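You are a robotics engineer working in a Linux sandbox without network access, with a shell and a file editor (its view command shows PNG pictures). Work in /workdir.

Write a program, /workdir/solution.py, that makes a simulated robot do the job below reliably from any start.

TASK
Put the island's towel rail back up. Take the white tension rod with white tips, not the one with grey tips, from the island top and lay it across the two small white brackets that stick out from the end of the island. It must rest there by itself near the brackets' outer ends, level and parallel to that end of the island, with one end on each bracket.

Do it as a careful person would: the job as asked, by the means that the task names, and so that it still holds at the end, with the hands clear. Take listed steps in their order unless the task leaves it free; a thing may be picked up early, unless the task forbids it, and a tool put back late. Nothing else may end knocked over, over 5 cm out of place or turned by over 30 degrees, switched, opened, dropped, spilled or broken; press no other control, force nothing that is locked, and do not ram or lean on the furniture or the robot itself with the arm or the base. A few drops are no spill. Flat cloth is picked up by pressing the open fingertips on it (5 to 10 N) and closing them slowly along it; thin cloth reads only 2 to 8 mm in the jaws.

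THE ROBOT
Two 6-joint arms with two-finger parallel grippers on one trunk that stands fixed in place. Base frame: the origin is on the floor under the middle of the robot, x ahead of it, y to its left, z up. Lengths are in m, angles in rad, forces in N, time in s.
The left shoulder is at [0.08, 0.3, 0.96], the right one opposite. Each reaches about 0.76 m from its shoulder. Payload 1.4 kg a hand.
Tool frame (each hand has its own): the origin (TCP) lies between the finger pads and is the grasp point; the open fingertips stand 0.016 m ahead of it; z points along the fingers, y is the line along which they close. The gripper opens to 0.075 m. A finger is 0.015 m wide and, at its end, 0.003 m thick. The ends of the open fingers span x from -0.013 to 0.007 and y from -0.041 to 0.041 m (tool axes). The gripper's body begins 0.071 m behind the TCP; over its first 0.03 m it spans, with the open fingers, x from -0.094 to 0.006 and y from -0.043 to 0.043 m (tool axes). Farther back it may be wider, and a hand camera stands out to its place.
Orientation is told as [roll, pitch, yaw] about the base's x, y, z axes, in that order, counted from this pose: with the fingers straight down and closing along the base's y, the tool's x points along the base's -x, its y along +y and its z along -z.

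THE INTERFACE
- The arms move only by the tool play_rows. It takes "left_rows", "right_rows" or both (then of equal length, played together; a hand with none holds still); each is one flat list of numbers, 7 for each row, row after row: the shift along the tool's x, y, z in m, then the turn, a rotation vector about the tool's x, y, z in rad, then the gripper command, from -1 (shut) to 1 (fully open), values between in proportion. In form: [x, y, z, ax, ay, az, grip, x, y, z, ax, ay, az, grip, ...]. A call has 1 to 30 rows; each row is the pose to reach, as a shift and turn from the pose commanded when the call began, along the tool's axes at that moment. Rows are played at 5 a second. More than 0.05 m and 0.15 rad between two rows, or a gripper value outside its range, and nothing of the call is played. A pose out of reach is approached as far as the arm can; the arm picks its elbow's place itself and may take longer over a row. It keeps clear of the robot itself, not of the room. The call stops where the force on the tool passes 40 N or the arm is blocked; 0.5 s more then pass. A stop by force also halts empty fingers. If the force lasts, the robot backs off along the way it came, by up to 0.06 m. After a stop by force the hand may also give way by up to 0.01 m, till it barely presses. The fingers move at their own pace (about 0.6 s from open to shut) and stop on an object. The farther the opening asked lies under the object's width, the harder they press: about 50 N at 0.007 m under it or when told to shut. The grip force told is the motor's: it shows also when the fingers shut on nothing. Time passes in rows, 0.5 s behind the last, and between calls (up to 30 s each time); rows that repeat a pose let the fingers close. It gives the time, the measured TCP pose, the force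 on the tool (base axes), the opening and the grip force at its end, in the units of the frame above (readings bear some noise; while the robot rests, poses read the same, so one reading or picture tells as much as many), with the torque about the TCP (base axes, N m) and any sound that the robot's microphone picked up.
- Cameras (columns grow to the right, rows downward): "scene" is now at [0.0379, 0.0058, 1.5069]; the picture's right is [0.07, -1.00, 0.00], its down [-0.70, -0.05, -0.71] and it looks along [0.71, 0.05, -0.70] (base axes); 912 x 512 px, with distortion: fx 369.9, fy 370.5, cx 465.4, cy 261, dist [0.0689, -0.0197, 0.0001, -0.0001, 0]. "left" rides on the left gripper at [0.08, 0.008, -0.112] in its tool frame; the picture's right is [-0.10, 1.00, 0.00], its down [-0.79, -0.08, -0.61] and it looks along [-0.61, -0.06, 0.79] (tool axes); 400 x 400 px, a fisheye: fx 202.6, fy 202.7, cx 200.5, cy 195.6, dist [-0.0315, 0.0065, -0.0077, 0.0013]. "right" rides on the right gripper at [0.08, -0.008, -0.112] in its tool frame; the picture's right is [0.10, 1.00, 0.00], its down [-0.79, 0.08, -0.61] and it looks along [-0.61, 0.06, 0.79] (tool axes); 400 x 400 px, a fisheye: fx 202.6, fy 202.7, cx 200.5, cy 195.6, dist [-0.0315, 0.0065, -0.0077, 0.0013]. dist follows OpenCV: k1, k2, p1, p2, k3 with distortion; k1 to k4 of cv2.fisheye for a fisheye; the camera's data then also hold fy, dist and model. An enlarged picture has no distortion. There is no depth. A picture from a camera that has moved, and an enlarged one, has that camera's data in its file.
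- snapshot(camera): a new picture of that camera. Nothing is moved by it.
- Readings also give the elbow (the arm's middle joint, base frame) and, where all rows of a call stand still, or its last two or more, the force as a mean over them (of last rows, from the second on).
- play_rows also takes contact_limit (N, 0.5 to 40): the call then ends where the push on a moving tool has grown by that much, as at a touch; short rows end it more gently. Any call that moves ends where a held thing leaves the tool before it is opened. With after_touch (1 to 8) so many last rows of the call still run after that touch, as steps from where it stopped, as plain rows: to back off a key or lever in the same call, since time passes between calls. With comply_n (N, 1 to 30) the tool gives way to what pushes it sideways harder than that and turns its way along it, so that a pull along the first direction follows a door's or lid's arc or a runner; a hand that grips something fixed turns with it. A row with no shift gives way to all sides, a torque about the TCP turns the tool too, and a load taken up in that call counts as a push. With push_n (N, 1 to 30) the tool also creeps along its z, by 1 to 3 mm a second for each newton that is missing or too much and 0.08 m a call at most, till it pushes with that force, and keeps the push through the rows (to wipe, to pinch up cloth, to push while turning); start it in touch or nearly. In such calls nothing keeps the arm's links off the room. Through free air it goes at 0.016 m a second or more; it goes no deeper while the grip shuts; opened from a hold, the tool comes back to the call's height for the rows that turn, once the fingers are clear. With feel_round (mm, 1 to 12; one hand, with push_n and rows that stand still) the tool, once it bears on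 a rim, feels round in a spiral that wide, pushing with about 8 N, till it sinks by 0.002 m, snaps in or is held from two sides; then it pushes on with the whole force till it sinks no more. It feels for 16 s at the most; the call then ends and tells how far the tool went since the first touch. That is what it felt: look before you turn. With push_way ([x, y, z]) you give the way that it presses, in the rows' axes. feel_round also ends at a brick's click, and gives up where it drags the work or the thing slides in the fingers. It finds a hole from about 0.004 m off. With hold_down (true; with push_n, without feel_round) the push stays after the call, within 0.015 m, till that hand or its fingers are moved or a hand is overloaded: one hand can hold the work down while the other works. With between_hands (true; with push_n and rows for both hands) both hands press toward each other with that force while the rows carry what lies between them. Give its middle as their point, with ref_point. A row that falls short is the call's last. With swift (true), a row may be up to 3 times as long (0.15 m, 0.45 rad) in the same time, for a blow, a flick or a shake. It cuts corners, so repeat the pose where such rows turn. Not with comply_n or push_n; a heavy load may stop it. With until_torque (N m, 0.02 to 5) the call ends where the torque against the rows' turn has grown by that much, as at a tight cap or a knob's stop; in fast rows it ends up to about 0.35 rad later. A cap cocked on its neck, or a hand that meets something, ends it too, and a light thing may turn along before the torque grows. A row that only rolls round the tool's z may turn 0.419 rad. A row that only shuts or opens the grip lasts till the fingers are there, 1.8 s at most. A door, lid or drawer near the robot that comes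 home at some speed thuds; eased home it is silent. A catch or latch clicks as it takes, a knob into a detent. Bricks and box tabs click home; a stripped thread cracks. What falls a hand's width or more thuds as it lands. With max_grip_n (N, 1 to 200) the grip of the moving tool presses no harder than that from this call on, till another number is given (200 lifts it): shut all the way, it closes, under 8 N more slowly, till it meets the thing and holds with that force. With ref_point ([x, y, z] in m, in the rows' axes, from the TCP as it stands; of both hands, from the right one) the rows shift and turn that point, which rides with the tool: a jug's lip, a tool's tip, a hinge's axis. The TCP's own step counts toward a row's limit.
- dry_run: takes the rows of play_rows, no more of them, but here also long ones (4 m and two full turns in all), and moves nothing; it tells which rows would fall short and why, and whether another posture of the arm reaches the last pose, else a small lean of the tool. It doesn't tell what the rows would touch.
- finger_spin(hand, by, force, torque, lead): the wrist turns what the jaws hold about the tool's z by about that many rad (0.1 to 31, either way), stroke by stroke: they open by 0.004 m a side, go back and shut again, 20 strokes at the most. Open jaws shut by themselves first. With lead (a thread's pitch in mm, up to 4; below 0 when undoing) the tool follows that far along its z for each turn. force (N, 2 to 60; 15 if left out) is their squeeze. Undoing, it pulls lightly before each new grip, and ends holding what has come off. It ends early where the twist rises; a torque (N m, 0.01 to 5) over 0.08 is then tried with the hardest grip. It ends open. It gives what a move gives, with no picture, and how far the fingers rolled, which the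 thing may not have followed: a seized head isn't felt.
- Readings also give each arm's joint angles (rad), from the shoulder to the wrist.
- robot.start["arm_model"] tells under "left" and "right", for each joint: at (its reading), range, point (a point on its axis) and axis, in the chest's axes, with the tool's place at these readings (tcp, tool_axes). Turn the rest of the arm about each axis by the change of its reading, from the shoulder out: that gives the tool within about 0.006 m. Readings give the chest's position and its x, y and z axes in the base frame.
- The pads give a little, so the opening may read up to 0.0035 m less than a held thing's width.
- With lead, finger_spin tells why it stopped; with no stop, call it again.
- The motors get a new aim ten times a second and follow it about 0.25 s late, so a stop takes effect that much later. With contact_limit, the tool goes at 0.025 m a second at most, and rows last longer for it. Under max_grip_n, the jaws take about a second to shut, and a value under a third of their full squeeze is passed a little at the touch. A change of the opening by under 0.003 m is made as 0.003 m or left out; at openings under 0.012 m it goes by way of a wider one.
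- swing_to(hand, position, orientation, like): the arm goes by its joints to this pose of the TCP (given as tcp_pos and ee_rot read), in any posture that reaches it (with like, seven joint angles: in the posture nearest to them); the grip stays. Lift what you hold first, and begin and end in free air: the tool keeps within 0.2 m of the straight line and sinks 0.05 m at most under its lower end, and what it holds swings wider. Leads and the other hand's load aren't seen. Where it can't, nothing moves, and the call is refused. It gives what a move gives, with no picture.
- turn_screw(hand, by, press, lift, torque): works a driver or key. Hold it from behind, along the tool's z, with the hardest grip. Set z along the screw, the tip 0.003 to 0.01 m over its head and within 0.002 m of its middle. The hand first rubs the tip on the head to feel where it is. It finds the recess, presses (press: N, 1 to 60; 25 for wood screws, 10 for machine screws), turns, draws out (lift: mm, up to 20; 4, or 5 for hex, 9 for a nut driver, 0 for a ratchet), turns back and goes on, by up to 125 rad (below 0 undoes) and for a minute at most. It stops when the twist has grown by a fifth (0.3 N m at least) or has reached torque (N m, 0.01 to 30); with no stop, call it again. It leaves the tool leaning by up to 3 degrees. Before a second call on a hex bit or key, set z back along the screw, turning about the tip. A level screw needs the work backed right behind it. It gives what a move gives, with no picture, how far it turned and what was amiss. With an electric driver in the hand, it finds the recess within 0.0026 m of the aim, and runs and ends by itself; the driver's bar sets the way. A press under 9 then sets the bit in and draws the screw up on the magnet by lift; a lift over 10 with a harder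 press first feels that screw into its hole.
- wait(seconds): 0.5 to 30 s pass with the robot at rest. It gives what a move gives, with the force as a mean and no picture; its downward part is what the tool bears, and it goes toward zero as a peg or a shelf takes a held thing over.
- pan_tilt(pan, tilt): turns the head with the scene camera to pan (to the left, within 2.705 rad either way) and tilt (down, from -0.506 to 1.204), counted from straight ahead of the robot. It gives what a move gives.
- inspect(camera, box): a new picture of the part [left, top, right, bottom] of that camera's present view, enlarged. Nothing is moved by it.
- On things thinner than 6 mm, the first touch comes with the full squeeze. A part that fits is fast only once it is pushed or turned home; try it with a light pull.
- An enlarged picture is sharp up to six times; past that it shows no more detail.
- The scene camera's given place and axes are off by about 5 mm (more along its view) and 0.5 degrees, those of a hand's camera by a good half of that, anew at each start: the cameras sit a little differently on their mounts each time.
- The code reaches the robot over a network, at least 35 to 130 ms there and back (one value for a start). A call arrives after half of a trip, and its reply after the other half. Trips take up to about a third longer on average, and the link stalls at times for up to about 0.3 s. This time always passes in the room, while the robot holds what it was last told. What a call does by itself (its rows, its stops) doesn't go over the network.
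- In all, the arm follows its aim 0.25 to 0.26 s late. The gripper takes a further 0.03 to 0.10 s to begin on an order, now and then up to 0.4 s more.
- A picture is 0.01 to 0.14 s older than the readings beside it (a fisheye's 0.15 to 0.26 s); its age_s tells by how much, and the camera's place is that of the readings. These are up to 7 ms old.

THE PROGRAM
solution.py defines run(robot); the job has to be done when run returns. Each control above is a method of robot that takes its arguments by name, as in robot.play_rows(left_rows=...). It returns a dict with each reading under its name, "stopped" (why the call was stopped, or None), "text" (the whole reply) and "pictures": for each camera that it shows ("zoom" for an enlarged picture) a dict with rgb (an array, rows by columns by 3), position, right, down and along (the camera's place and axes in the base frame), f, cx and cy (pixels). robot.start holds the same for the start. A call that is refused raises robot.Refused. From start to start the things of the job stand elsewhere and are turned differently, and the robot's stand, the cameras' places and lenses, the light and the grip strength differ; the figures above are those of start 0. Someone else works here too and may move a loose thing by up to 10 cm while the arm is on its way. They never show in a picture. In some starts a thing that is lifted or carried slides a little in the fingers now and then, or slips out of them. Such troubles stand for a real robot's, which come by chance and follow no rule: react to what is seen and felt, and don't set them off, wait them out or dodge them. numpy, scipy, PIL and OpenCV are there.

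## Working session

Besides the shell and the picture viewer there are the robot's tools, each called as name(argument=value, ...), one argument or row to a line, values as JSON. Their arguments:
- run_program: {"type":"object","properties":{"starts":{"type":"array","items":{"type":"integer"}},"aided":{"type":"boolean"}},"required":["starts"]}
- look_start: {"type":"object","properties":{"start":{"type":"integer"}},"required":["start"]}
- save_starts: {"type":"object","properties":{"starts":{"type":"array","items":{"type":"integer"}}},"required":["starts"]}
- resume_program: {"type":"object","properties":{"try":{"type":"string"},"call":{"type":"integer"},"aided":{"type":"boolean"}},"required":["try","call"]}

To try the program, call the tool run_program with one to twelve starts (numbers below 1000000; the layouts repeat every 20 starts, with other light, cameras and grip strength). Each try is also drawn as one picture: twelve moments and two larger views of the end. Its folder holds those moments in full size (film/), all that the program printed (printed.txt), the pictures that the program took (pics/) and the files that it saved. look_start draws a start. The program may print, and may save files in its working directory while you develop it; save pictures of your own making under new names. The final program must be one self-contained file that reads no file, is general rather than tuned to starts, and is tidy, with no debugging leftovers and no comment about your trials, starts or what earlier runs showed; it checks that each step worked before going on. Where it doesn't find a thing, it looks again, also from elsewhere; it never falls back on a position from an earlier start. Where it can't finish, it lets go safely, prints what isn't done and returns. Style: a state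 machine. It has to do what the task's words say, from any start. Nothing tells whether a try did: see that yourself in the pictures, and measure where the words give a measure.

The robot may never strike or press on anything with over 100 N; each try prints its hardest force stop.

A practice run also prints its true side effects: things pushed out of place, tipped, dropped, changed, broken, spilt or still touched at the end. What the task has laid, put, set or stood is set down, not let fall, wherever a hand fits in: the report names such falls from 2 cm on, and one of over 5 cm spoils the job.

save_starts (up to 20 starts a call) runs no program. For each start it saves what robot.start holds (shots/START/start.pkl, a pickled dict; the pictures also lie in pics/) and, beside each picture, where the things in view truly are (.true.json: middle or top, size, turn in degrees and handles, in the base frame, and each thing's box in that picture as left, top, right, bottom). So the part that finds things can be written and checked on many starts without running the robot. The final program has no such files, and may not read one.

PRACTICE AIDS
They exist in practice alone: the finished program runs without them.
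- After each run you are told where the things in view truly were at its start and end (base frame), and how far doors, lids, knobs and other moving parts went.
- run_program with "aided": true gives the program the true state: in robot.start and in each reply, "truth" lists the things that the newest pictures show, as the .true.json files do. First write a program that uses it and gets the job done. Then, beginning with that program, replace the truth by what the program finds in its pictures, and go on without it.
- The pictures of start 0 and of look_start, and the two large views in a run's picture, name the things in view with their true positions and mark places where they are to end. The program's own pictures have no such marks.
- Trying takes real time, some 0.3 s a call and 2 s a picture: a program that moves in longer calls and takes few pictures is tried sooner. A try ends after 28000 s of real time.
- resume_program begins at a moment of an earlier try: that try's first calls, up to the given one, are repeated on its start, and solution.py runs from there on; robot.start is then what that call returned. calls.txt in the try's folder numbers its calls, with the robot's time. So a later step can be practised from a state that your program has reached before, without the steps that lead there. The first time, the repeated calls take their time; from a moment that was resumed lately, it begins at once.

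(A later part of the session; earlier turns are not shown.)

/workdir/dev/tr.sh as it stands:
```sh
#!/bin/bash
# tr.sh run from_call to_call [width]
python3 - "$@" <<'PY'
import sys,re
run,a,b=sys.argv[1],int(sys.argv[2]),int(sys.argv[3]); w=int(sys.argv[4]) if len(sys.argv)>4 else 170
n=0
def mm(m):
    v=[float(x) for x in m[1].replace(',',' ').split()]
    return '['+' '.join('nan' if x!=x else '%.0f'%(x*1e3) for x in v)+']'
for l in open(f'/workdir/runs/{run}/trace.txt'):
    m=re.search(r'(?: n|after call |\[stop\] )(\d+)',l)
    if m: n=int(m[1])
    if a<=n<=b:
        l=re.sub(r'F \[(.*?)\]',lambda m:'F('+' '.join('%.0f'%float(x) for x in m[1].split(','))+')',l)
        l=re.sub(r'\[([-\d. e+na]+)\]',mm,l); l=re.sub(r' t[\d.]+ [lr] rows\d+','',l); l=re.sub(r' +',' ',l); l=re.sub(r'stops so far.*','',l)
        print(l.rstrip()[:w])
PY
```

View /workdir/runs/014_start15/film.png

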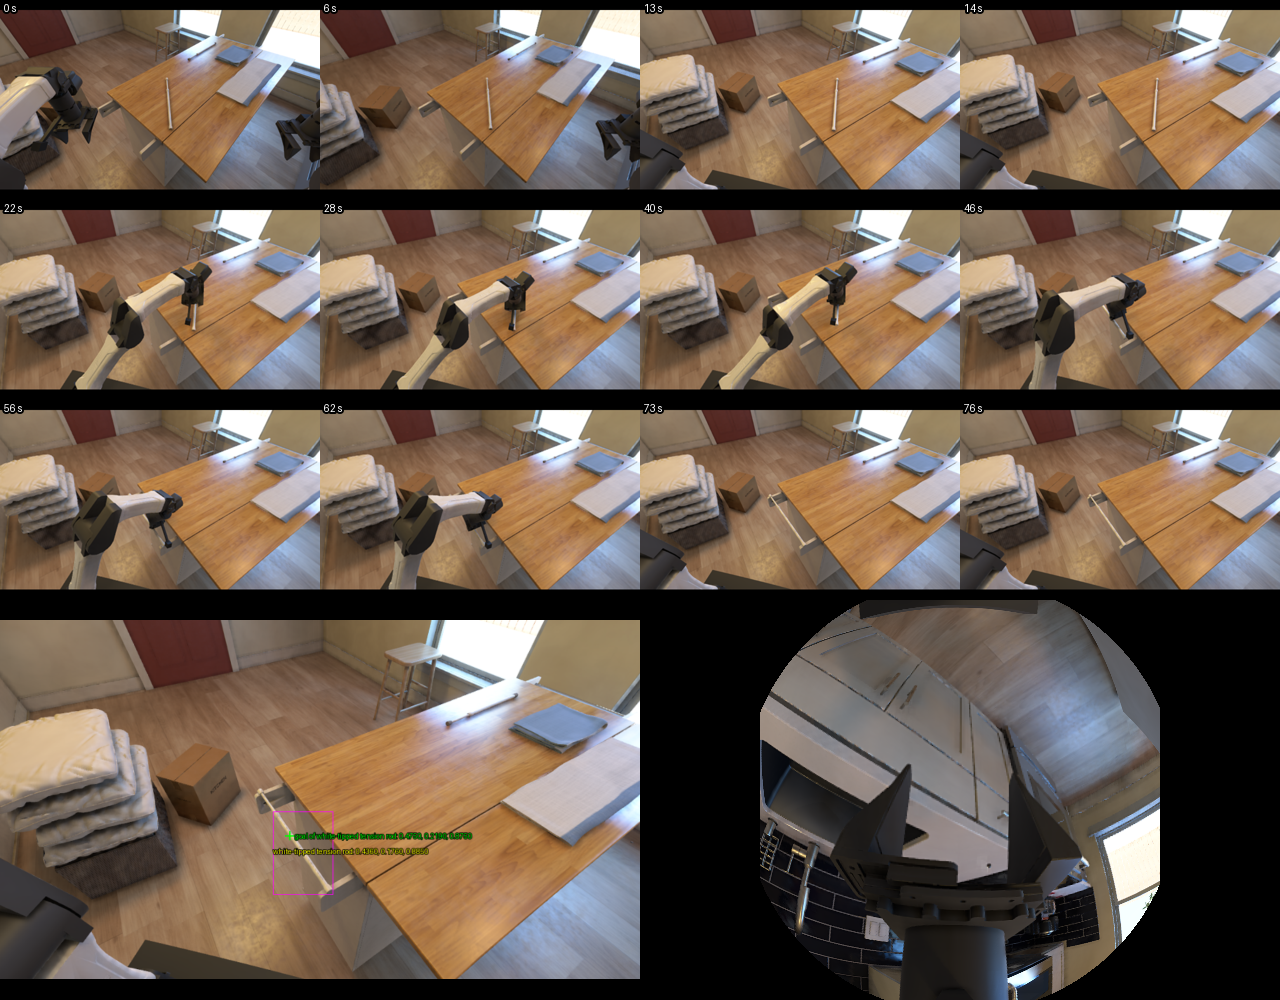

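```bash
cd /workdir && bash dev/tr.sh 014_start55 41 62 150; bash dev/tr.sh 014_start28 42 56 150; bash dev/tr.sh 014_start17 57 90 150
```

```text
 locate_rod n42 q 0.91 fit-guess [-5 -10 -0 10 0] fit-true [6 -5 0 -5 -2] ends [-70 -211 -75 189]
 n43 pos [410 164 947] F(-5 -6 -2) gap 0.0109 rod [480 222 932 797 43] | along -0.0891 near [10 -12 14] ax [-814 -62 578]
 n44 pos [409 162 935] F(-4 -5 -2) gap 0.0109 rod [479 219 917 793 5] | along -0.0890 near [10 -12 13] ax [-812 -59 580]
 n45 pos [410 163 932] F(-1 -1 -0) gap 0.0109 rod [480 218 915 782 5] | along -0.0885 near [10 -12 13] ax [-812 -64 580]
 locate_rod n47 q 0.93 fit-guess [2 -1 0 0 0] fit-true [6 -5 -1 -3 -1] ends [-72 -198 -72 202]
SET_DOWN after call 47
 n48 push pos [409 162 919] F(4 5 3) gap 0.0109 rod [478 217 900 782 -5] | along -0.0884 near [11 -12 14] ax [-813 -63 579]
 n49 push pos [409 162 906] F(2 3 2) gap 0.0109 rod [478 218 888 785 -5] | along -0.0891 near [10 -11 13] ax [-813 -60 580]
 n50 push pos [410 164 903] F(5 6 6) gap 0.0109 rod [479 219 885 785 0] | along -0.0889 near [10 -12 13] ax [-812 -62 581]
 n51 push pos [410 164 903] F(4 6 4) gap 0.0109 rod [479 219 885 785 0] | along -0.0889 near [10 -12 13] ax [-812 -62 581]
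 locate_rod n53 q 0.76 fit-guess [1 -0 0 0 0] fit-true [7 -5 -2 -5 0] ends [-72 -197 -72 203]
RELEASE after call 53
 n54 pos [410 164 904] F(4 4 3) gap 0.0109 rod [479 219 885 785 0] | along -0.0889 near [11 -12 13] ax [-810 -62 582]
 n55 pos [410 164 902] F(2 2 2) gap 0.0448 rod [470 228 885 782 0] | along -0.0880 near [10 1 14] ax [-808 -64 585]
 n56 pos [414 164 939] F(-5 -6 -2) gap 0.0448 rod [471 228 885 785 0] | along -0.0863 near [32 -2 44] ax [-802 -62 594]
CLEAR_VIEW after call 56
 n57 pos [414 161 984] F(0 -0 0) gap 0.0448 rod [471 228 885 785 0] | along -0.0882 near [58 -6 80] ax [-812 -58 581]
 n58 pos [86 -569 1060] F(1 -3 2) gap 0.0448 rod [471 228 885 785 0] | along -0.8360 near [265 -185 105] ax [611 771 -180]
 n59 pos [55 -570 1062] F(1 0 -0) gap 0.0448 rod [471 228 885 785 0] | along -0.8585 near [229 -195 116] ax [694 689 -209]
CHECK_BRACKETS after call 59
 locate_rod n62 q 1.06 fit-guess [-18 23 0 0 0] fit-true [7 -5 -2 -6 0] ends [-84 -197 -84 204]
 n42 push pos [329 283 913] F(1 -0 1) gap 0.0109 rod [347 263 905 -797 11] | along -0.0267 near [2 -1 8] ax [-967 10 254]
 n43 push pos [330 284 904] F(0 -0 2) gap 0.0109 rod [348 264 895 -797 21] | along -0.0263 near [2 -0 9] ax [-969 9 248]
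 n44 push pos [330 284 896] F(-0 -0 2) gap 0.0109 rod [349 264 887 -800 5] | along -0.0270 near [2 -0 8] ax [-964 4 266]
 n45 push pos [330 283 894] F(2 -1 5) gap 0.0109 rod [349 264 885 -800 0] | along -0.0271 near [2 0 9] ax [-963 5 271]
 n46 push pos [330 284 894] F(1 -0 6) gap 0.0109 rod [349 264 885 -800 0] | along -0.0271 near [2 -0 9] ax [-963 4 271]
 locate_rod n48 q 0.79 fit-guess [2 -0 0 -10 0] fit-true [5 8 -2 8 0] ends [-71 198 -76 -202]
RELEASE after call 48
 n49 pos [330 284 894] F(-0 -1 0) gap 0.0109 rod [349 264 885 -800 0] | along -0.0271 near [2 -0 9] ax [-963 4 271]
 n50 pos [330 283 892] F(-2 1 -1) gap 0.0447 rod [354 269 885 -800 0] | along -0.0270 near [2 7 7] ax [-963 5 269]
 n51 pos [328 284 923] F(-1 0 -1) gap 0.0447 rod [354 269 885 -797 0] | along -0.0294 near [10 9 36] ax [-965 7 262]
CLEAR_VIEW after call 51
 n52 pos [327 285 990] F(-0 -0 -2) gap 0.0447 rod [354 269 885 -797 0] | along -0.0300 near [27 9 101] ax [-965 7 262]
 n53 pos [54 568 1063] F(1 -2 -2) gap 0.0447 rod [354 269 885 -803 0] | along -0.4237 near [46 -6 172] ax [708 -674 -213]
CHECK_BRACKETS after call 53
 locate_rod n56 q 0.97 fit-guess [-7 -9 0 -13 0] fit-true [6 9 -2 10 0] ends [-63 199 -68 -202]
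 n57 push pos [560 -60 960] F(4 3 5) gap 0.0449 rod [579 -73 930 -3009 0] | along 0.0170 near [16 -15 25] ax [817 -58 -574]
 n58 pos [561 -60 959] F(-4 -1 0) gap 0.0188 rod [578 -63 930 -3009 0] | along 0.0164 near [17 -5 24] ax [814 -60 -578]
 n59 pos [561 -60 959] F(-4 -3 0) gap 0.011 rod [578 -67 930 -3014 0] | along 0.0158 near [16 -10 24] ax [814 -54 -579]
 locate_rod n61 q 0.83 fit-guess [-1 6 0 -9 0] fit-true [5 3 -1 -5 0] ends [270 16 -127 -33]
CARRY after call 61
 n62 pos [562 -62 995] F(-5 -4 -3) gap 0.011 rod [571 -71 964 -3019 16] | along 0.0082 near [18 -9 25] ax [810 -48 -584]
 n63 pos [543 -75 995] F(-8 -1 -4) gap 0.011 rod [524 -51 966 -1518 -27] | along 0.0243 near [15 22 21] ax [840 -52 -540]
 n64 pos [436 -76 966] F(5 1 2) gap 0.011 rod [436 -59 942 -1539 -11] | along 0.0172 near [13 -0 20] ax [833 -35 -552]
ALIGN after call 64
 n65 pos [430 -77 941] F(5 2 0) gap 0.011 rod [431 -59 917 -1581 -21] | along 0.0174 near [13 -2 20] ax [830 -34 -556]
 n66 pos [430 -76 942] F(6 2 0) gap 0.011 rod [432 -58 918 -1592 -27] | along 0.0173 near [14 -1 20] ax [830 -35 -557]
 locate_rod n68 q 0.88 fit-guess [2 5 0 -37 0] fit-true [8 8 -6 -21 32] ends [-63 205 -80 -195]
 n69 pos [427 -79 941] F(1 2 -1) gap 0.011 rod [426 -59 918 -1544 -32] | along 0.0194 near [13 0 19] ax [831 -42 -555]
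 n70 pos [428 -81 941] F(1 1 -1) gap 0.011 rod [428 -61 918 -1544 -32] | along 0.0195 near [13 -0 19] ax [830 -44 -555]
 locate_rod n72 q 0.86 fit-guess [-0 2 0 2 0] fit-true [8 8 -7 -28 29] ends [-75 202 -75 -198]
SET_DOWN after call 72
 n73 push pos [428 -81 932] F(4 2 1) gap 0.011 rod [427 -61 910 -1550 -37] | along 0.0193 near [13 -0 19] ax [834 -40 -551]
 n74 push pos [428 -81 924] F(-5 -2 -1) gap 0.011 rod [428 -62 903 -1544 -37] | along 0.0185 near [12 -0 19] ax [833 -39 -552]
 n75 push pos [428 -81 917] F(-4 -1 1) gap 0.011 rod [428 -62 896 -1544 -37] | along 0.0182 near [12 -0 18] ax [832 -37 -554]
 n76 push pos [428 -81 911] F(0 0 3) gap 0.011 rod [428 -61 889 -1544 -16] | along 0.0196 near [13 -0 18] ax [819 -39 -573]
 n77 push pos [428 -81 908] F(2 1 4) gap 0.011 rod [428 -61 885 -1544 0] | along 0.0199 near [13 -0 18] ax [809 -39 -586]
 n78 push pos [428 -81 908] F(1 0 4) gap 0.011 rod [428 -61 885 -1544 0] | along 0.0200 near [13 -0 18] ax [809 -39 -587]
 locate_rod n80 q 0.85 fit-guess [-4 -3 0 22 0] fit-true [4 5 -2 -2 0] ends [-84 200 -74 -201]
 n81 pos [426 -82 913] F(-2 0 -2) gap 0.011 rod [426 -62 890 -1544 5] | along 0.0200 near [13 -0 18] ax [808 -39 -588]
FAIL the rod isn't in its place yet
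ALIGN after call 81
 n82 pos [433 -80 924] F(-5 -1 -2) gap 0.011 rod [433 -59 901 -1560 -5] | along 0.0209 near [14 -0 19] ax [810 -37 -586]
 n83 pos [433 -79 924] F(-3 -1 -1) gap 0.011 rod [434 -59 901 -1560 0] | along 0.0205 near [13 -0 18] ax [807 -42 -589]
 n84 pos [434 -80 924] F(1 0 1) gap 0.011 rod [434 -60 901 -1566 0] | along 0.0198 near [14 -0 18] ax [806 -42 -590]
 locate_rod n86 q 0.85 fit-guess [0 -2 -0 5 0] fit-true [4 3 -2 1 -4] ends [-74 199 -71 -201]
SET_DOWN after call 86
 n87 push pos [434 -79 915] F(-1 0 1) gap 0.011 rod [435 -60 892 -1576 0] | along 0.0193 near [13 -1 18] ax [806 -38 -590]
 n88 push pos [434 -79 908] F(3 0 5) gap 0.011 rod [435 -60 885 -1576 0] | along 0.0189 near [13 -1 18] ax [806 -39 -590]
 n89 push pos [434 -79 908] F(3 1 6) gap 0.011 rod [435 -60 885 -1576 0] | along 0.0193 near [13 -1 18] ax [805 -39 -592]
```

```bash
cd /workdir && wc -l parts/* && cat parts/a_head.py parts/g_robot.py
```

```text
   58 parts/a_head.py
   83 parts/b_kin.py
  104 parts/c_view.py
   86 parts/d_island.py
  142 parts/e_rod.py
  142 parts/f_plan.py
  135 parts/g_robot.py
  263 parts/h_job.py
 1013 total
"""Lays the white-tipped tension rod across the two brackets on the island's end.

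The head camera finds the island, its brackets and the rod by fitting their outlines to picture edges.
One hand picks the rod up, guided by its own camera, and sets it down under the head camera's eye.
"""
from collections import Counter
from enum import Enum, auto

import cv2
import numpy as np
from scipy.spatial.transform import Rotation

# The island, in its own frame: x runs in from the top's end, y to the left from midway between the brackets.
TOP_Z, TOP_UNDERSIDE_Z = 0.921, 0.9005
TOP_LEFT, TOP_RIGHT, TOP_SEAM = 0.2359, -0.4715, -0.245
BRACKET_Y, BRACKET_HALF_WIDTH, BRACKET_END = 0.1936, 0.0072, -0.0945
BRACKET_Z, BRACKET_UNDERSIDE_Z = 0.875, 0.7906
REST_X = BRACKET_END + 0.02

# The rod. Its profile runs from the thick end: from, radius, to, radius, number of outline points.
ROD_HALF, CAP_RADIUS, TUBE_RADIUS = 0.2002, 0.0083, 0.006
ROD_PROFILE = [(0.002, 0.0083, 0.0113, 0.0083, 4), (0.0113, 0.0083, 0.0188, 0.0064, 3),
               (0.022, 0.006, 0.263, 0.006, 50),
               (0.2663, 0.0064, 0.2702, 0.008, 3), (0.2702, 0.008, 0.2854, 0.008, 6),
               (0.2854, 0.008, 0.2892, 0.007, 3), (0.292, 0.0041, 0.379, 0.0041, 20),
               (0.3816, 0.0064, 0.3891, 0.0083, 3), (0.3891, 0.0083, 0.3984, 0.0083, 4)]
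BALANCE_POINT = -0.02
LYING_Z, RESTING_Z = TOP_Z + CAP_RADIUS, BRACKET_Z + CAP_RADIUS

# The robot.
FULL_GAP, SAFE_Z = 0.075, 0.99
FINGERTIP_CORNERS = np.array([[-0.013, 0, 0.016], [0.007, 0, 0.016]])
BODY_CORNERS = np.array([[x, side * y, z] for x, y, z in ((-0.094, 0.05, -0.071), (0.006, 0.05, -0.071), (0.1, 0.025, -0.1))
                         for side in (1, -1)])
PARK_JOINTS = np.array([-1.6, -0.05, 1.5, 1.4, np.pi / 2, 0.0])
FINGERS_DOWN = np.diag([-1.0, 1.0, -1.0])
X, Y, UP = np.eye(3)


def unit(vector):
    vector = np.asarray(vector, float)
    return vector / np.linalg.norm(vector, axis=-1, keepdims=True)


def turn(vector):
    return Rotation.from_rotvec(vector).as_matrix()


def turn_about(axis, angle):
    return turn(np.multiply.outer(angle, axis))


def turn_of(matrix):
    return Rotation.from_matrix(matrix).as_rotvec()


def wrap(angle, period=2 * np.pi):
    return (angle + period / 2) % period - period / 2
class Head:
    """The scene camera."""

    def __init__(self, robot):
        self.robot, self.mount_error, self.wide = robot, np.zeros(6), None
        self.eye = np.array(robot.start["pictures"]["scene"]["position"])

    def turn_to(self, point):
        self.robot.pan_tilt(pan=float(np.arctan2(point[1], point[0] + 0.045)),
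                            tilt=float(min(np.arctan2(self.eye[2] - point[2], np.hypot(*point[:2]) - 0.03), 1.2)))
        self.mount_error = np.zeros(6)

    def look(self):
        self.wide = View(self.robot.snapshot(camera="scene")["pictures"]["scene"], self.mount_error)
        self.eye = self.wide.position
        return self.wide

    def zoom(self, points, margin):
        """An enlarged picture of the points and a margin (m) round them."""
        pixels = self.wide.project(np.vstack([points + margin * way for way in (X, -X, Y, -Y)]))
        low, high = pixels.min(0), pixels.max(0)
        size = self.wide.size * np.clip(max((high - low) / self.wide.size), 1 / 6, 1)
        corner = np.clip((low + high - size) / 2, 0, self.wide.size - size)
        reply = self.robot.inspect(camera="scene", box=[int(round(v)) for v in (*corner, *(corner + size))])
        return View(reply["pictures"]["zoom"], self.mount_error)

    def zoom_on_rod(self, rod):
        """An enlarged picture of each half of the rod."""
        return [self.zoom(rod_points(rod, [0.02 * end, ROD_HALF * end]), 0.04) for end in (-1, 1)]


class Stopped(Exception):
    """A move ended early."""


class Arm:
    """One arm. `aim` is its commanded pose; pos and rot are where the motors say it has got to."""

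    def __init__(self, robot, name):
        self.robot, self.name = robot, name
        self.model = Kinematics(robot.start["arm_model"][name], np.array(robot.start["chest position"]))
        self.read(robot.start)
        self.aim, self.opening = (self.pos, self.rot), FULL_GAP

    def read(self, reply):
        self.pos = np.array(reply[self.name + "_tcp_pos"])
        self.rot = Rotation.from_euler("xyz", reply[self.name + "_ee_rot"]).as_matrix() @ FINGERS_DOWN
        self.joints = np.array(reply[self.name + "_joint angles"])[Kinematics.REAL]
        self.gap = reply[self.name + "_finger_gap"]

    def holds_rod(self):
        return self.opening == 0 and 0.005 < self.gap < 0.02

    def play(self, poses, openings=None, **options):
        openings = np.broadcast_to(self.opening if openings is None else openings, len(poses))
        for first in range(0, len(poses), 30):
            (pos0, rot0), batch = self.aim, list(zip(poses, openings))[first:first + 30]
            rows = [[*(pos - pos0) @ rot0, *turn_of(rot0.T @ rot), 2 * opening / FULL_GAP - 1]
                    for (pos, rot), opening in batch]
            reply = self.robot.play_rows(**{self.name + "_rows": np.ravel(rows).tolist()}, **options)
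            self.read(reply)
            self.aim, self.opening = batch[-1]
            if reply["stopped"]:
                self.aim = (self.pos, self.rot)
                raise Stopped(reply["stopped"])

    def fingers(self, *openings):
        """Sets these openings, one a row, with the arm at rest."""
        self.play([self.aim] * len(openings), openings)

    def follow(self, poses, step):
        """Goes along closely spaced poses in rows of about `step`, then rests for a row."""
        kept = [self.aim]
        for pose, following in zip(poses, poses[1:]):
            pos, rot = kept[-1]
            if max(np.linalg.norm(following[0] - pos), np.linalg.norm(turn_of(following[1] @ rot.T)) / 4) > step:
                kept.append(pose)
        self.play(kept[1:] + poses[-1:] * 2)

    def swing(self, *postures):
        """Goes through joint postures, starting from the commanded one."""
        q0, poses = self.model.solve(*self.aim)[0][0], []
        for q1 in postures:
            count = 1 + int(abs(q1 - q0).sum() / 0.03)
            poses += [self.model.pose(q) for q in np.linspace(q0, q1, count + 1)[1:]]
            q0 = q1
        self.follow(poses, 0.033)

    def glide(self, poses, step=0.018):
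        """Follows closely spaced poses, merging into them from the present aim but keeping its extra height."""
        offset, spin = self.aim[0] - poses[0][0], turn_of(self.aim[1] @ poses[0][1].T)
        self.follow([(pos + [share, share, 1] * offset, turn(share * spin) @ rot)
                     for share, (pos, rot) in zip(np.linspace(1, 0, len(poses)), poses)], step)

    def shift(self, offset, spin=np.zeros(3), step=0.01):
        """Moves the aim by an offset and a turn (base axes)."""
        pos, rot = self.aim
        self.follow([(pos + t * offset, turn(t * spin) @ rot) for t in np.linspace(0, 1, 100)], step)

    def settle(self, pos, rot, tolerance=0.002):
        """Moves till the readings, not just the aim, are at the pose."""
        for gain in (1, 0.7, 0.7):
            offset, spin = pos - self.pos, turn_of(rot @ self.rot.T)
            if max(np.linalg.norm(offset * [1, 1, 0.5]), np.linalg.norm(spin) / 6) < tolerance:
                break
            self.shift(gain * offset, gain * spin)

    def press(self, way, force, reach):
        """Creeps along `way` till something bears the tool. False if nothing has within reach."""
        start, calls = self.pos, 0
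        while (self.pos - start) @ way < reach:
            before, calls = self.pos, calls + 1
            self.play([self.aim] * 4, push_n=force, push_way=(way @ self.aim[1]).tolist())
            self.aim = (self.pos, self.aim[1])
            if calls > 1 and (self.pos - before) @ way < 0.001:
                return True
        return False

    def park(self):
        """Rises clear of the island and folds away to the robot's side."""
        if abs(self.joints - PARK_JOINTS).max() > 0.2:
            self.shift(max(SAFE_Z - self.pos[2], 0) * UP, step=0.02)
            self.swing(np.r_[self.joints[0], PARK_JOINTS[1:]], PARK_JOINTS)
            self.aim = (self.pos, self.aim[1])

    def unpark(self, pos, rot):
        posture = self.model.solve(pos, rot)[0][0]
        self.swing(np.r_[posture[0], PARK_JOINTS[1:]], posture)

    def hides(self, eye, points):
        """Which points the arm hides, its slim fingers and camera aside."""
        return self.model.hides(self.joints, eye, points, slice(7))

    def look(self):
        return View(self.robot.inspect(camera=self.name, box=[90, 50, 310, 270])["pictures"]["zoom"])
```

```bash
cd /workdir && cat parts/h_job.py
```

```text
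WHITE = 0.7
APPROACH_GAP, STANDOFF = 0.045, 0.025
SEARCH_PANS = (0, 0.6, -0.6, 0.3, -0.3)
MOST_VISITS, SET_DOWNS_PER_GRASP = 16, 4


class State(Enum):
    CLEAR_VIEW = auto()
    FIND_ISLAND = auto()
    CHECK_BRACKETS = auto()
    FIND_ROD = auto()
    APPROACH = auto()
    GRASP = auto()
    CARRY = auto()
    ALIGN = auto()
    SET_DOWN = auto()
    LAY_ON_TOP = auto()
    RELEASE = auto()
    RECOVER = auto()
    GIVE_UP = auto()
    DONE = auto()


class Job:
    """The state machine. Each state has the method of its name, which returns the next state."""

    def __init__(self, robot):
        self.robot, self.head = robot, Head(robot)
        self.arms = [Arm(robot, "left"), Arm(robot, "right")]
        self.arm = self.island = self.rod = self.plan = self.in_hand = None
        self.clearance = self.set_downs = 0
        self.visits, self.trouble = Counter(), None

    def run(self):
        state = State.CLEAR_VIEW
        while state is not State.DONE:
            self.visits[state] += 1
            if self.visits[state] > MOST_VISITS:
                state = State.GIVE_UP
            try:
                state = getattr(self, state.name.lower())()
            except (Stopped, self.robot.Refused) as stop:
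                following = State.DONE if state is State.GIVE_UP else State.RECOVER
                state = self.fail(f"a move was cut short ({stop})", following)

    def fail(self, trouble, state):
        self.trouble = trouble
        print(f"{trouble}; next: {state.name}")
        return state

    # States

    def clear_view(self):
        for arm in self.arms:
            arm.park()
        return State.CHECK_BRACKETS if self.island else State.FIND_ISLAND

    def find_island(self):
        head, visit = self.head, self.visits[State.FIND_ISLAND] - 1
        if visit >= len(SEARCH_PANS):
            return State.GIVE_UP
        aside = turn_about(UP, SEARCH_PANS[visit])
        head.turn_to(aside @ [0.6, 0, TOP_Z])
        rough = search_island(head.look())
        if rough is None:
            return self.fail("the island isn't in view", State.FIND_ISLAND)
        head.turn_to(turn_about(UP, SEARCH_PANS[visit] / 3) @ rough.point([0.05, 0, TOP_Z]))
        head.look()
        overview = head.zoom(rough.point([[x, y, TOP_Z] for x in (-0.12, 0.25) for y in (TOP_LEFT, TOP_RIGHT)]), 0.02)
        close_ups = [head.zoom(rough.point([[-0.11, y, 0.8], [0.02, y, TOP_Z]]), 0.02) for y in (BRACKET_Y, -BRACKET_Y)]
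        found = fit_island(rough, overview, close_ups)
        if found is None:
            return self.fail("the brackets aren't seen", State.FIND_ISLAND)
        self.island, head.mount_error = found
        return State.CHECK_BRACKETS

    def check_brackets(self):
        self.head.look()
        rod = self.rod_on_brackets()
        if rod is None:
            return State.FIND_ROD
        self.robot.wait(seconds=2)
        later = self.rod_on_brackets()
        if later is None or abs(rod_ends(later) - rod_ends(rod)).max() > 0.002:
            return self.fail("the rod isn't at rest on the brackets", State.CHECK_BRACKETS)
        if self.misplacement(later) < 1.6:
            print("The rod rests on both brackets, near their outer ends.")
            return State.DONE
        self.rod = later
        return self.fail("the rod lies on the brackets, but not in its place", State.APPROACH)

    def find_rod(self):
        for line in sorted(pale_lines(self.head.look(), self.island), key=lambda rod: np.hypot(*rod[:2])):
            view = self.head.zoom(rod_points(line, [-0.3, 0.3]), 0.02)
            rod = locate_rod([view], either_way(line), (0.18, 0.015, 0.06))
            if rod is not None and tip_brightness(view, rod) > WHITE:
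                self.rod = rod
                return State.APPROACH
        return self.fail("the white-tipped rod isn't seen", State.FIND_ISLAND)

    def approach(self):
        plan = plan_transfer(self.arms, self.rod, self.island, self.head.eye)
        if plan is None and self.rod[2] > TOP_Z:
            plan = plan_fetch(self.arms, self.rod, self.island)
        if plan is None:
            return self.fail("the rod is out of reach", State.GIVE_UP)
        self.plan, self.arm = plan, plan.arm
        pos, rot = plan.pose(plan.pick)
        self.arm.opening = APPROACH_GAP
        self.arm.unpark(pos + (HOVER + LYING_Z - self.rod[2]) * way_out(rot), rot)
        for _ in range(2):
            stage = self.pick_as_hand_sees_it()
            if stage is None:
                return self.fail("the rod is no longer where it was", State.CLEAR_VIEW)
            pos, rot = plan.pose(stage)
            self.arm.settle(pos + STANDOFF * way_out(rot), rot)
        rod = self.rod_near(self.rod)
        if rod is not None and self.has_moved(rod):
            return self.fail("the rod is no longer where it was", State.CLEAR_VIEW)
        return State.GRASP

    def grasp(self):
        arm, on_top = self.arm, self.rod[2] > TOP_Z
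        if not on_top:
            arm.settle(arm.pos - (STANDOFF + 0.008) * way_out(arm.rot), arm.rot)
        elif not arm.press(-way_out(arm.rot), 2, STANDOFF + 0.025):
            return self.fail("the fingers didn't meet the top", State.RECOVER)
        arm.fingers(0.037, 0.03, 0.024, 0.019)
        if on_top and abs(self.plan.pick[4]) > 0.1:
            arm.press(-UP, 2, 0.02)
        arm.fingers(0.015, 0.012, 0, 0, 0)
        if not arm.holds_rod():
            return self.fail("the fingers shut on no rod", State.RECOVER)
        rod = self.rod_near(self.rod)
        if rod is not None and self.has_moved(rod):
            return self.fail("the rod lies elsewhere in the fingers", State.RELEASE)
        self.note_in_hand(self.rod if rod is None else rod)
        return State.CARRY

    def carry(self):
        plan, arm = self.plan, self.arm
        arm.settle(arm.pos + plan.route[0][:3] - plan.pick[:3], arm.rot, 0.004)
        arm.aim = (arm.pos, arm.aim[1])
        for start, end in zip(plan.route, plan.route[1:]):
            if not arm.holds_rod():
                return self.fail("the rod has slipped out", State.RECOVER)
            arm.glide(plan.poses(start, end))
        self.clearance, self.set_downs = 0.028, 0
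        return State.LAY_ON_TOP if plan.haven is None else State.ALIGN

    def align(self):
        goal = self.plan.rod(self.plan.rest)
        goal[2] += self.clearance
        for _ in range(4):
            self.bring_to(goal)
            if not self.arm.holds_rod():
                return self.fail("the rod has slipped out", State.RECOVER)
            rod = self.rod_near(self.held())
            if rod is None:
                return self.fail("the held rod isn't seen", State.LAY_ON_TOP)
            self.note_in_hand(rod)
            if self.misplacement(rod) < 0.45:
                break
        if self.misplacement(rod) > 1.6:
            return self.fail("the rod can't be brought over the brackets", State.LAY_ON_TOP)
        return State.SET_DOWN

    def set_down(self):
        arm = self.arm
        self.set_downs += 1
        borne = arm.press(-UP, 3, self.held()[2] - RESTING_Z + 0.018)
        if not arm.holds_rod():
            return self.fail("the rod has slipped out", State.RECOVER)
        felt = self.held()
        if borne and felt[2] < RESTING_Z + 0.02:
            rod = self.rod_near(np.r_[felt[:2], RESTING_Z, felt[3], 0])
            if rod is not None:
                self.note_in_hand(rod)
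            if self.misplacement(self.held()) < 0.9 + 0.1 * self.set_downs:
                return State.RELEASE
            self.clearance, trouble = 0.014, "the rod isn't in its place yet"
        else:
            self.clearance, trouble = 0.04, "the brackets don't bear the rod"
        arm.shift((RESTING_Z + self.clearance - self.held()[2] + 0.004) * UP)
        return self.fail(trouble, State.ALIGN if self.set_downs < SET_DOWNS_PER_GRASP else State.LAY_ON_TOP)

    def lay_on_top(self):
        plan, arm = self.plan, self.arm
        if plan.haven is not None and self.island.local(self.held()[:3])[0] < 0.03:
            arm.shift(max(plan.haven[2] - self.held()[2], 0) * UP)
            arm.glide(plan.poses(np.r_[plan.rest[:2], plan.haven[2], plan.rest[3:]], plan.haven))
        arm.press(-UP, 2, 0.08)
        return State.RELEASE

    def release(self):
        arm = self.arm
        arm.shift(0.004 * UP)
        arm.fingers(0.018, 0.026, 0.034, APPROACH_GAP, APPROACH_GAP)
        arm.shift(0.035 * way_out(arm.rot), step=0.006)
        return State.CLEAR_VIEW

    def recover(self):
        arm = self.arm
        if arm and arm.holds_rod():
            return State.LAY_ON_TOP
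        if arm and arm.pos[2] < SAFE_Z:
            arm.shift(0.035 * way_out(arm.rot))
        return State.CLEAR_VIEW

    def give_up(self):
        print(f"Not done: the rod doesn't rest in its place on the brackets, since {self.trouble}.")
        if self.arm and self.arm.holds_rod():
            self.lay_on_top()
            self.release()
        self.clear_view()
        return State.DONE

    # What the states share

    def held(self):
        """The rod in the fingers, by the arm's readings."""
        middle, axis = self.in_hand
        return rod_at(self.arm.pos + self.arm.rot @ middle, self.arm.rot @ axis)

    def note_in_hand(self, rod):
        self.in_hand = (rod[:3] - self.arm.pos) @ self.arm.rot, rod_axis(rod) @ self.arm.rot

    def bring_to(self, goal):
        rod = self.held()
        spin = turn(np.cross(rod_axis(rod), rod_axis(goal)))
        self.arm.settle(goal[:3] + spin @ (self.arm.pos - rod[:3]), spin @ self.arm.rot, 0.0015)

    def misplacement(self, rod):
        """How far the rod's ends are from their places over the brackets; 1 is just good enough to let go."""
        ends = self.island.local(rod_ends(rod))
        return max(abs(ends[:, 0] - REST_X).max() / 0.008, abs(ends[:, 1].mean()) / 0.0055)

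    def has_moved(self, rod):
        """Whether the rod lies too far from where it was found for the plan to hold."""
        return np.linalg.norm(rod[:3] - self.rod[:3]) > 0.025

    def rod_near(self, guess):
        """The rod as the head sees it past the arm, or None. Height and slope stay as guessed."""
        return locate_rod(self.head.zoom_on_rod(guess), [guess], (0.11, 0.035, 0.12), self.arm.hides)

    def rod_on_brackets(self):
        middle = np.r_[self.island.point([-0.055, 0, RESTING_Z]), self.island.heading + np.pi / 2, 0]
        return locate_rod(self.head.zoom_on_rod(middle), either_way(middle), (0.03, 0.04, 0.15))

    def pick_as_hand_sees_it(self):
        """The plan's pick, put right sideways and in heading by the hand's camera; None if that sees no rod."""
        plan, sideways = self.plan, self.arm.rot[:, 1]
        rod, clearness = match_rod([self.arm.look()], self.rod, (0.008, 0.035, 0.12), 0.001,
                                   lambda eye, points: np.linalg.norm(points - plan.pick[:3], axis=1) > 0.11)
        if clearness < CLEAR:
            return None
        level = unit(sideways * [1, 1, 0])
        offset = (rod_points(rod, plan.along) - plan.pick[:3]) @ sideways / (level @ sideways)
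        return plan.pick + np.r_[offset * level, rod[3] - self.rod[3], 0]


def run(robot):
    Job(robot).run()
```

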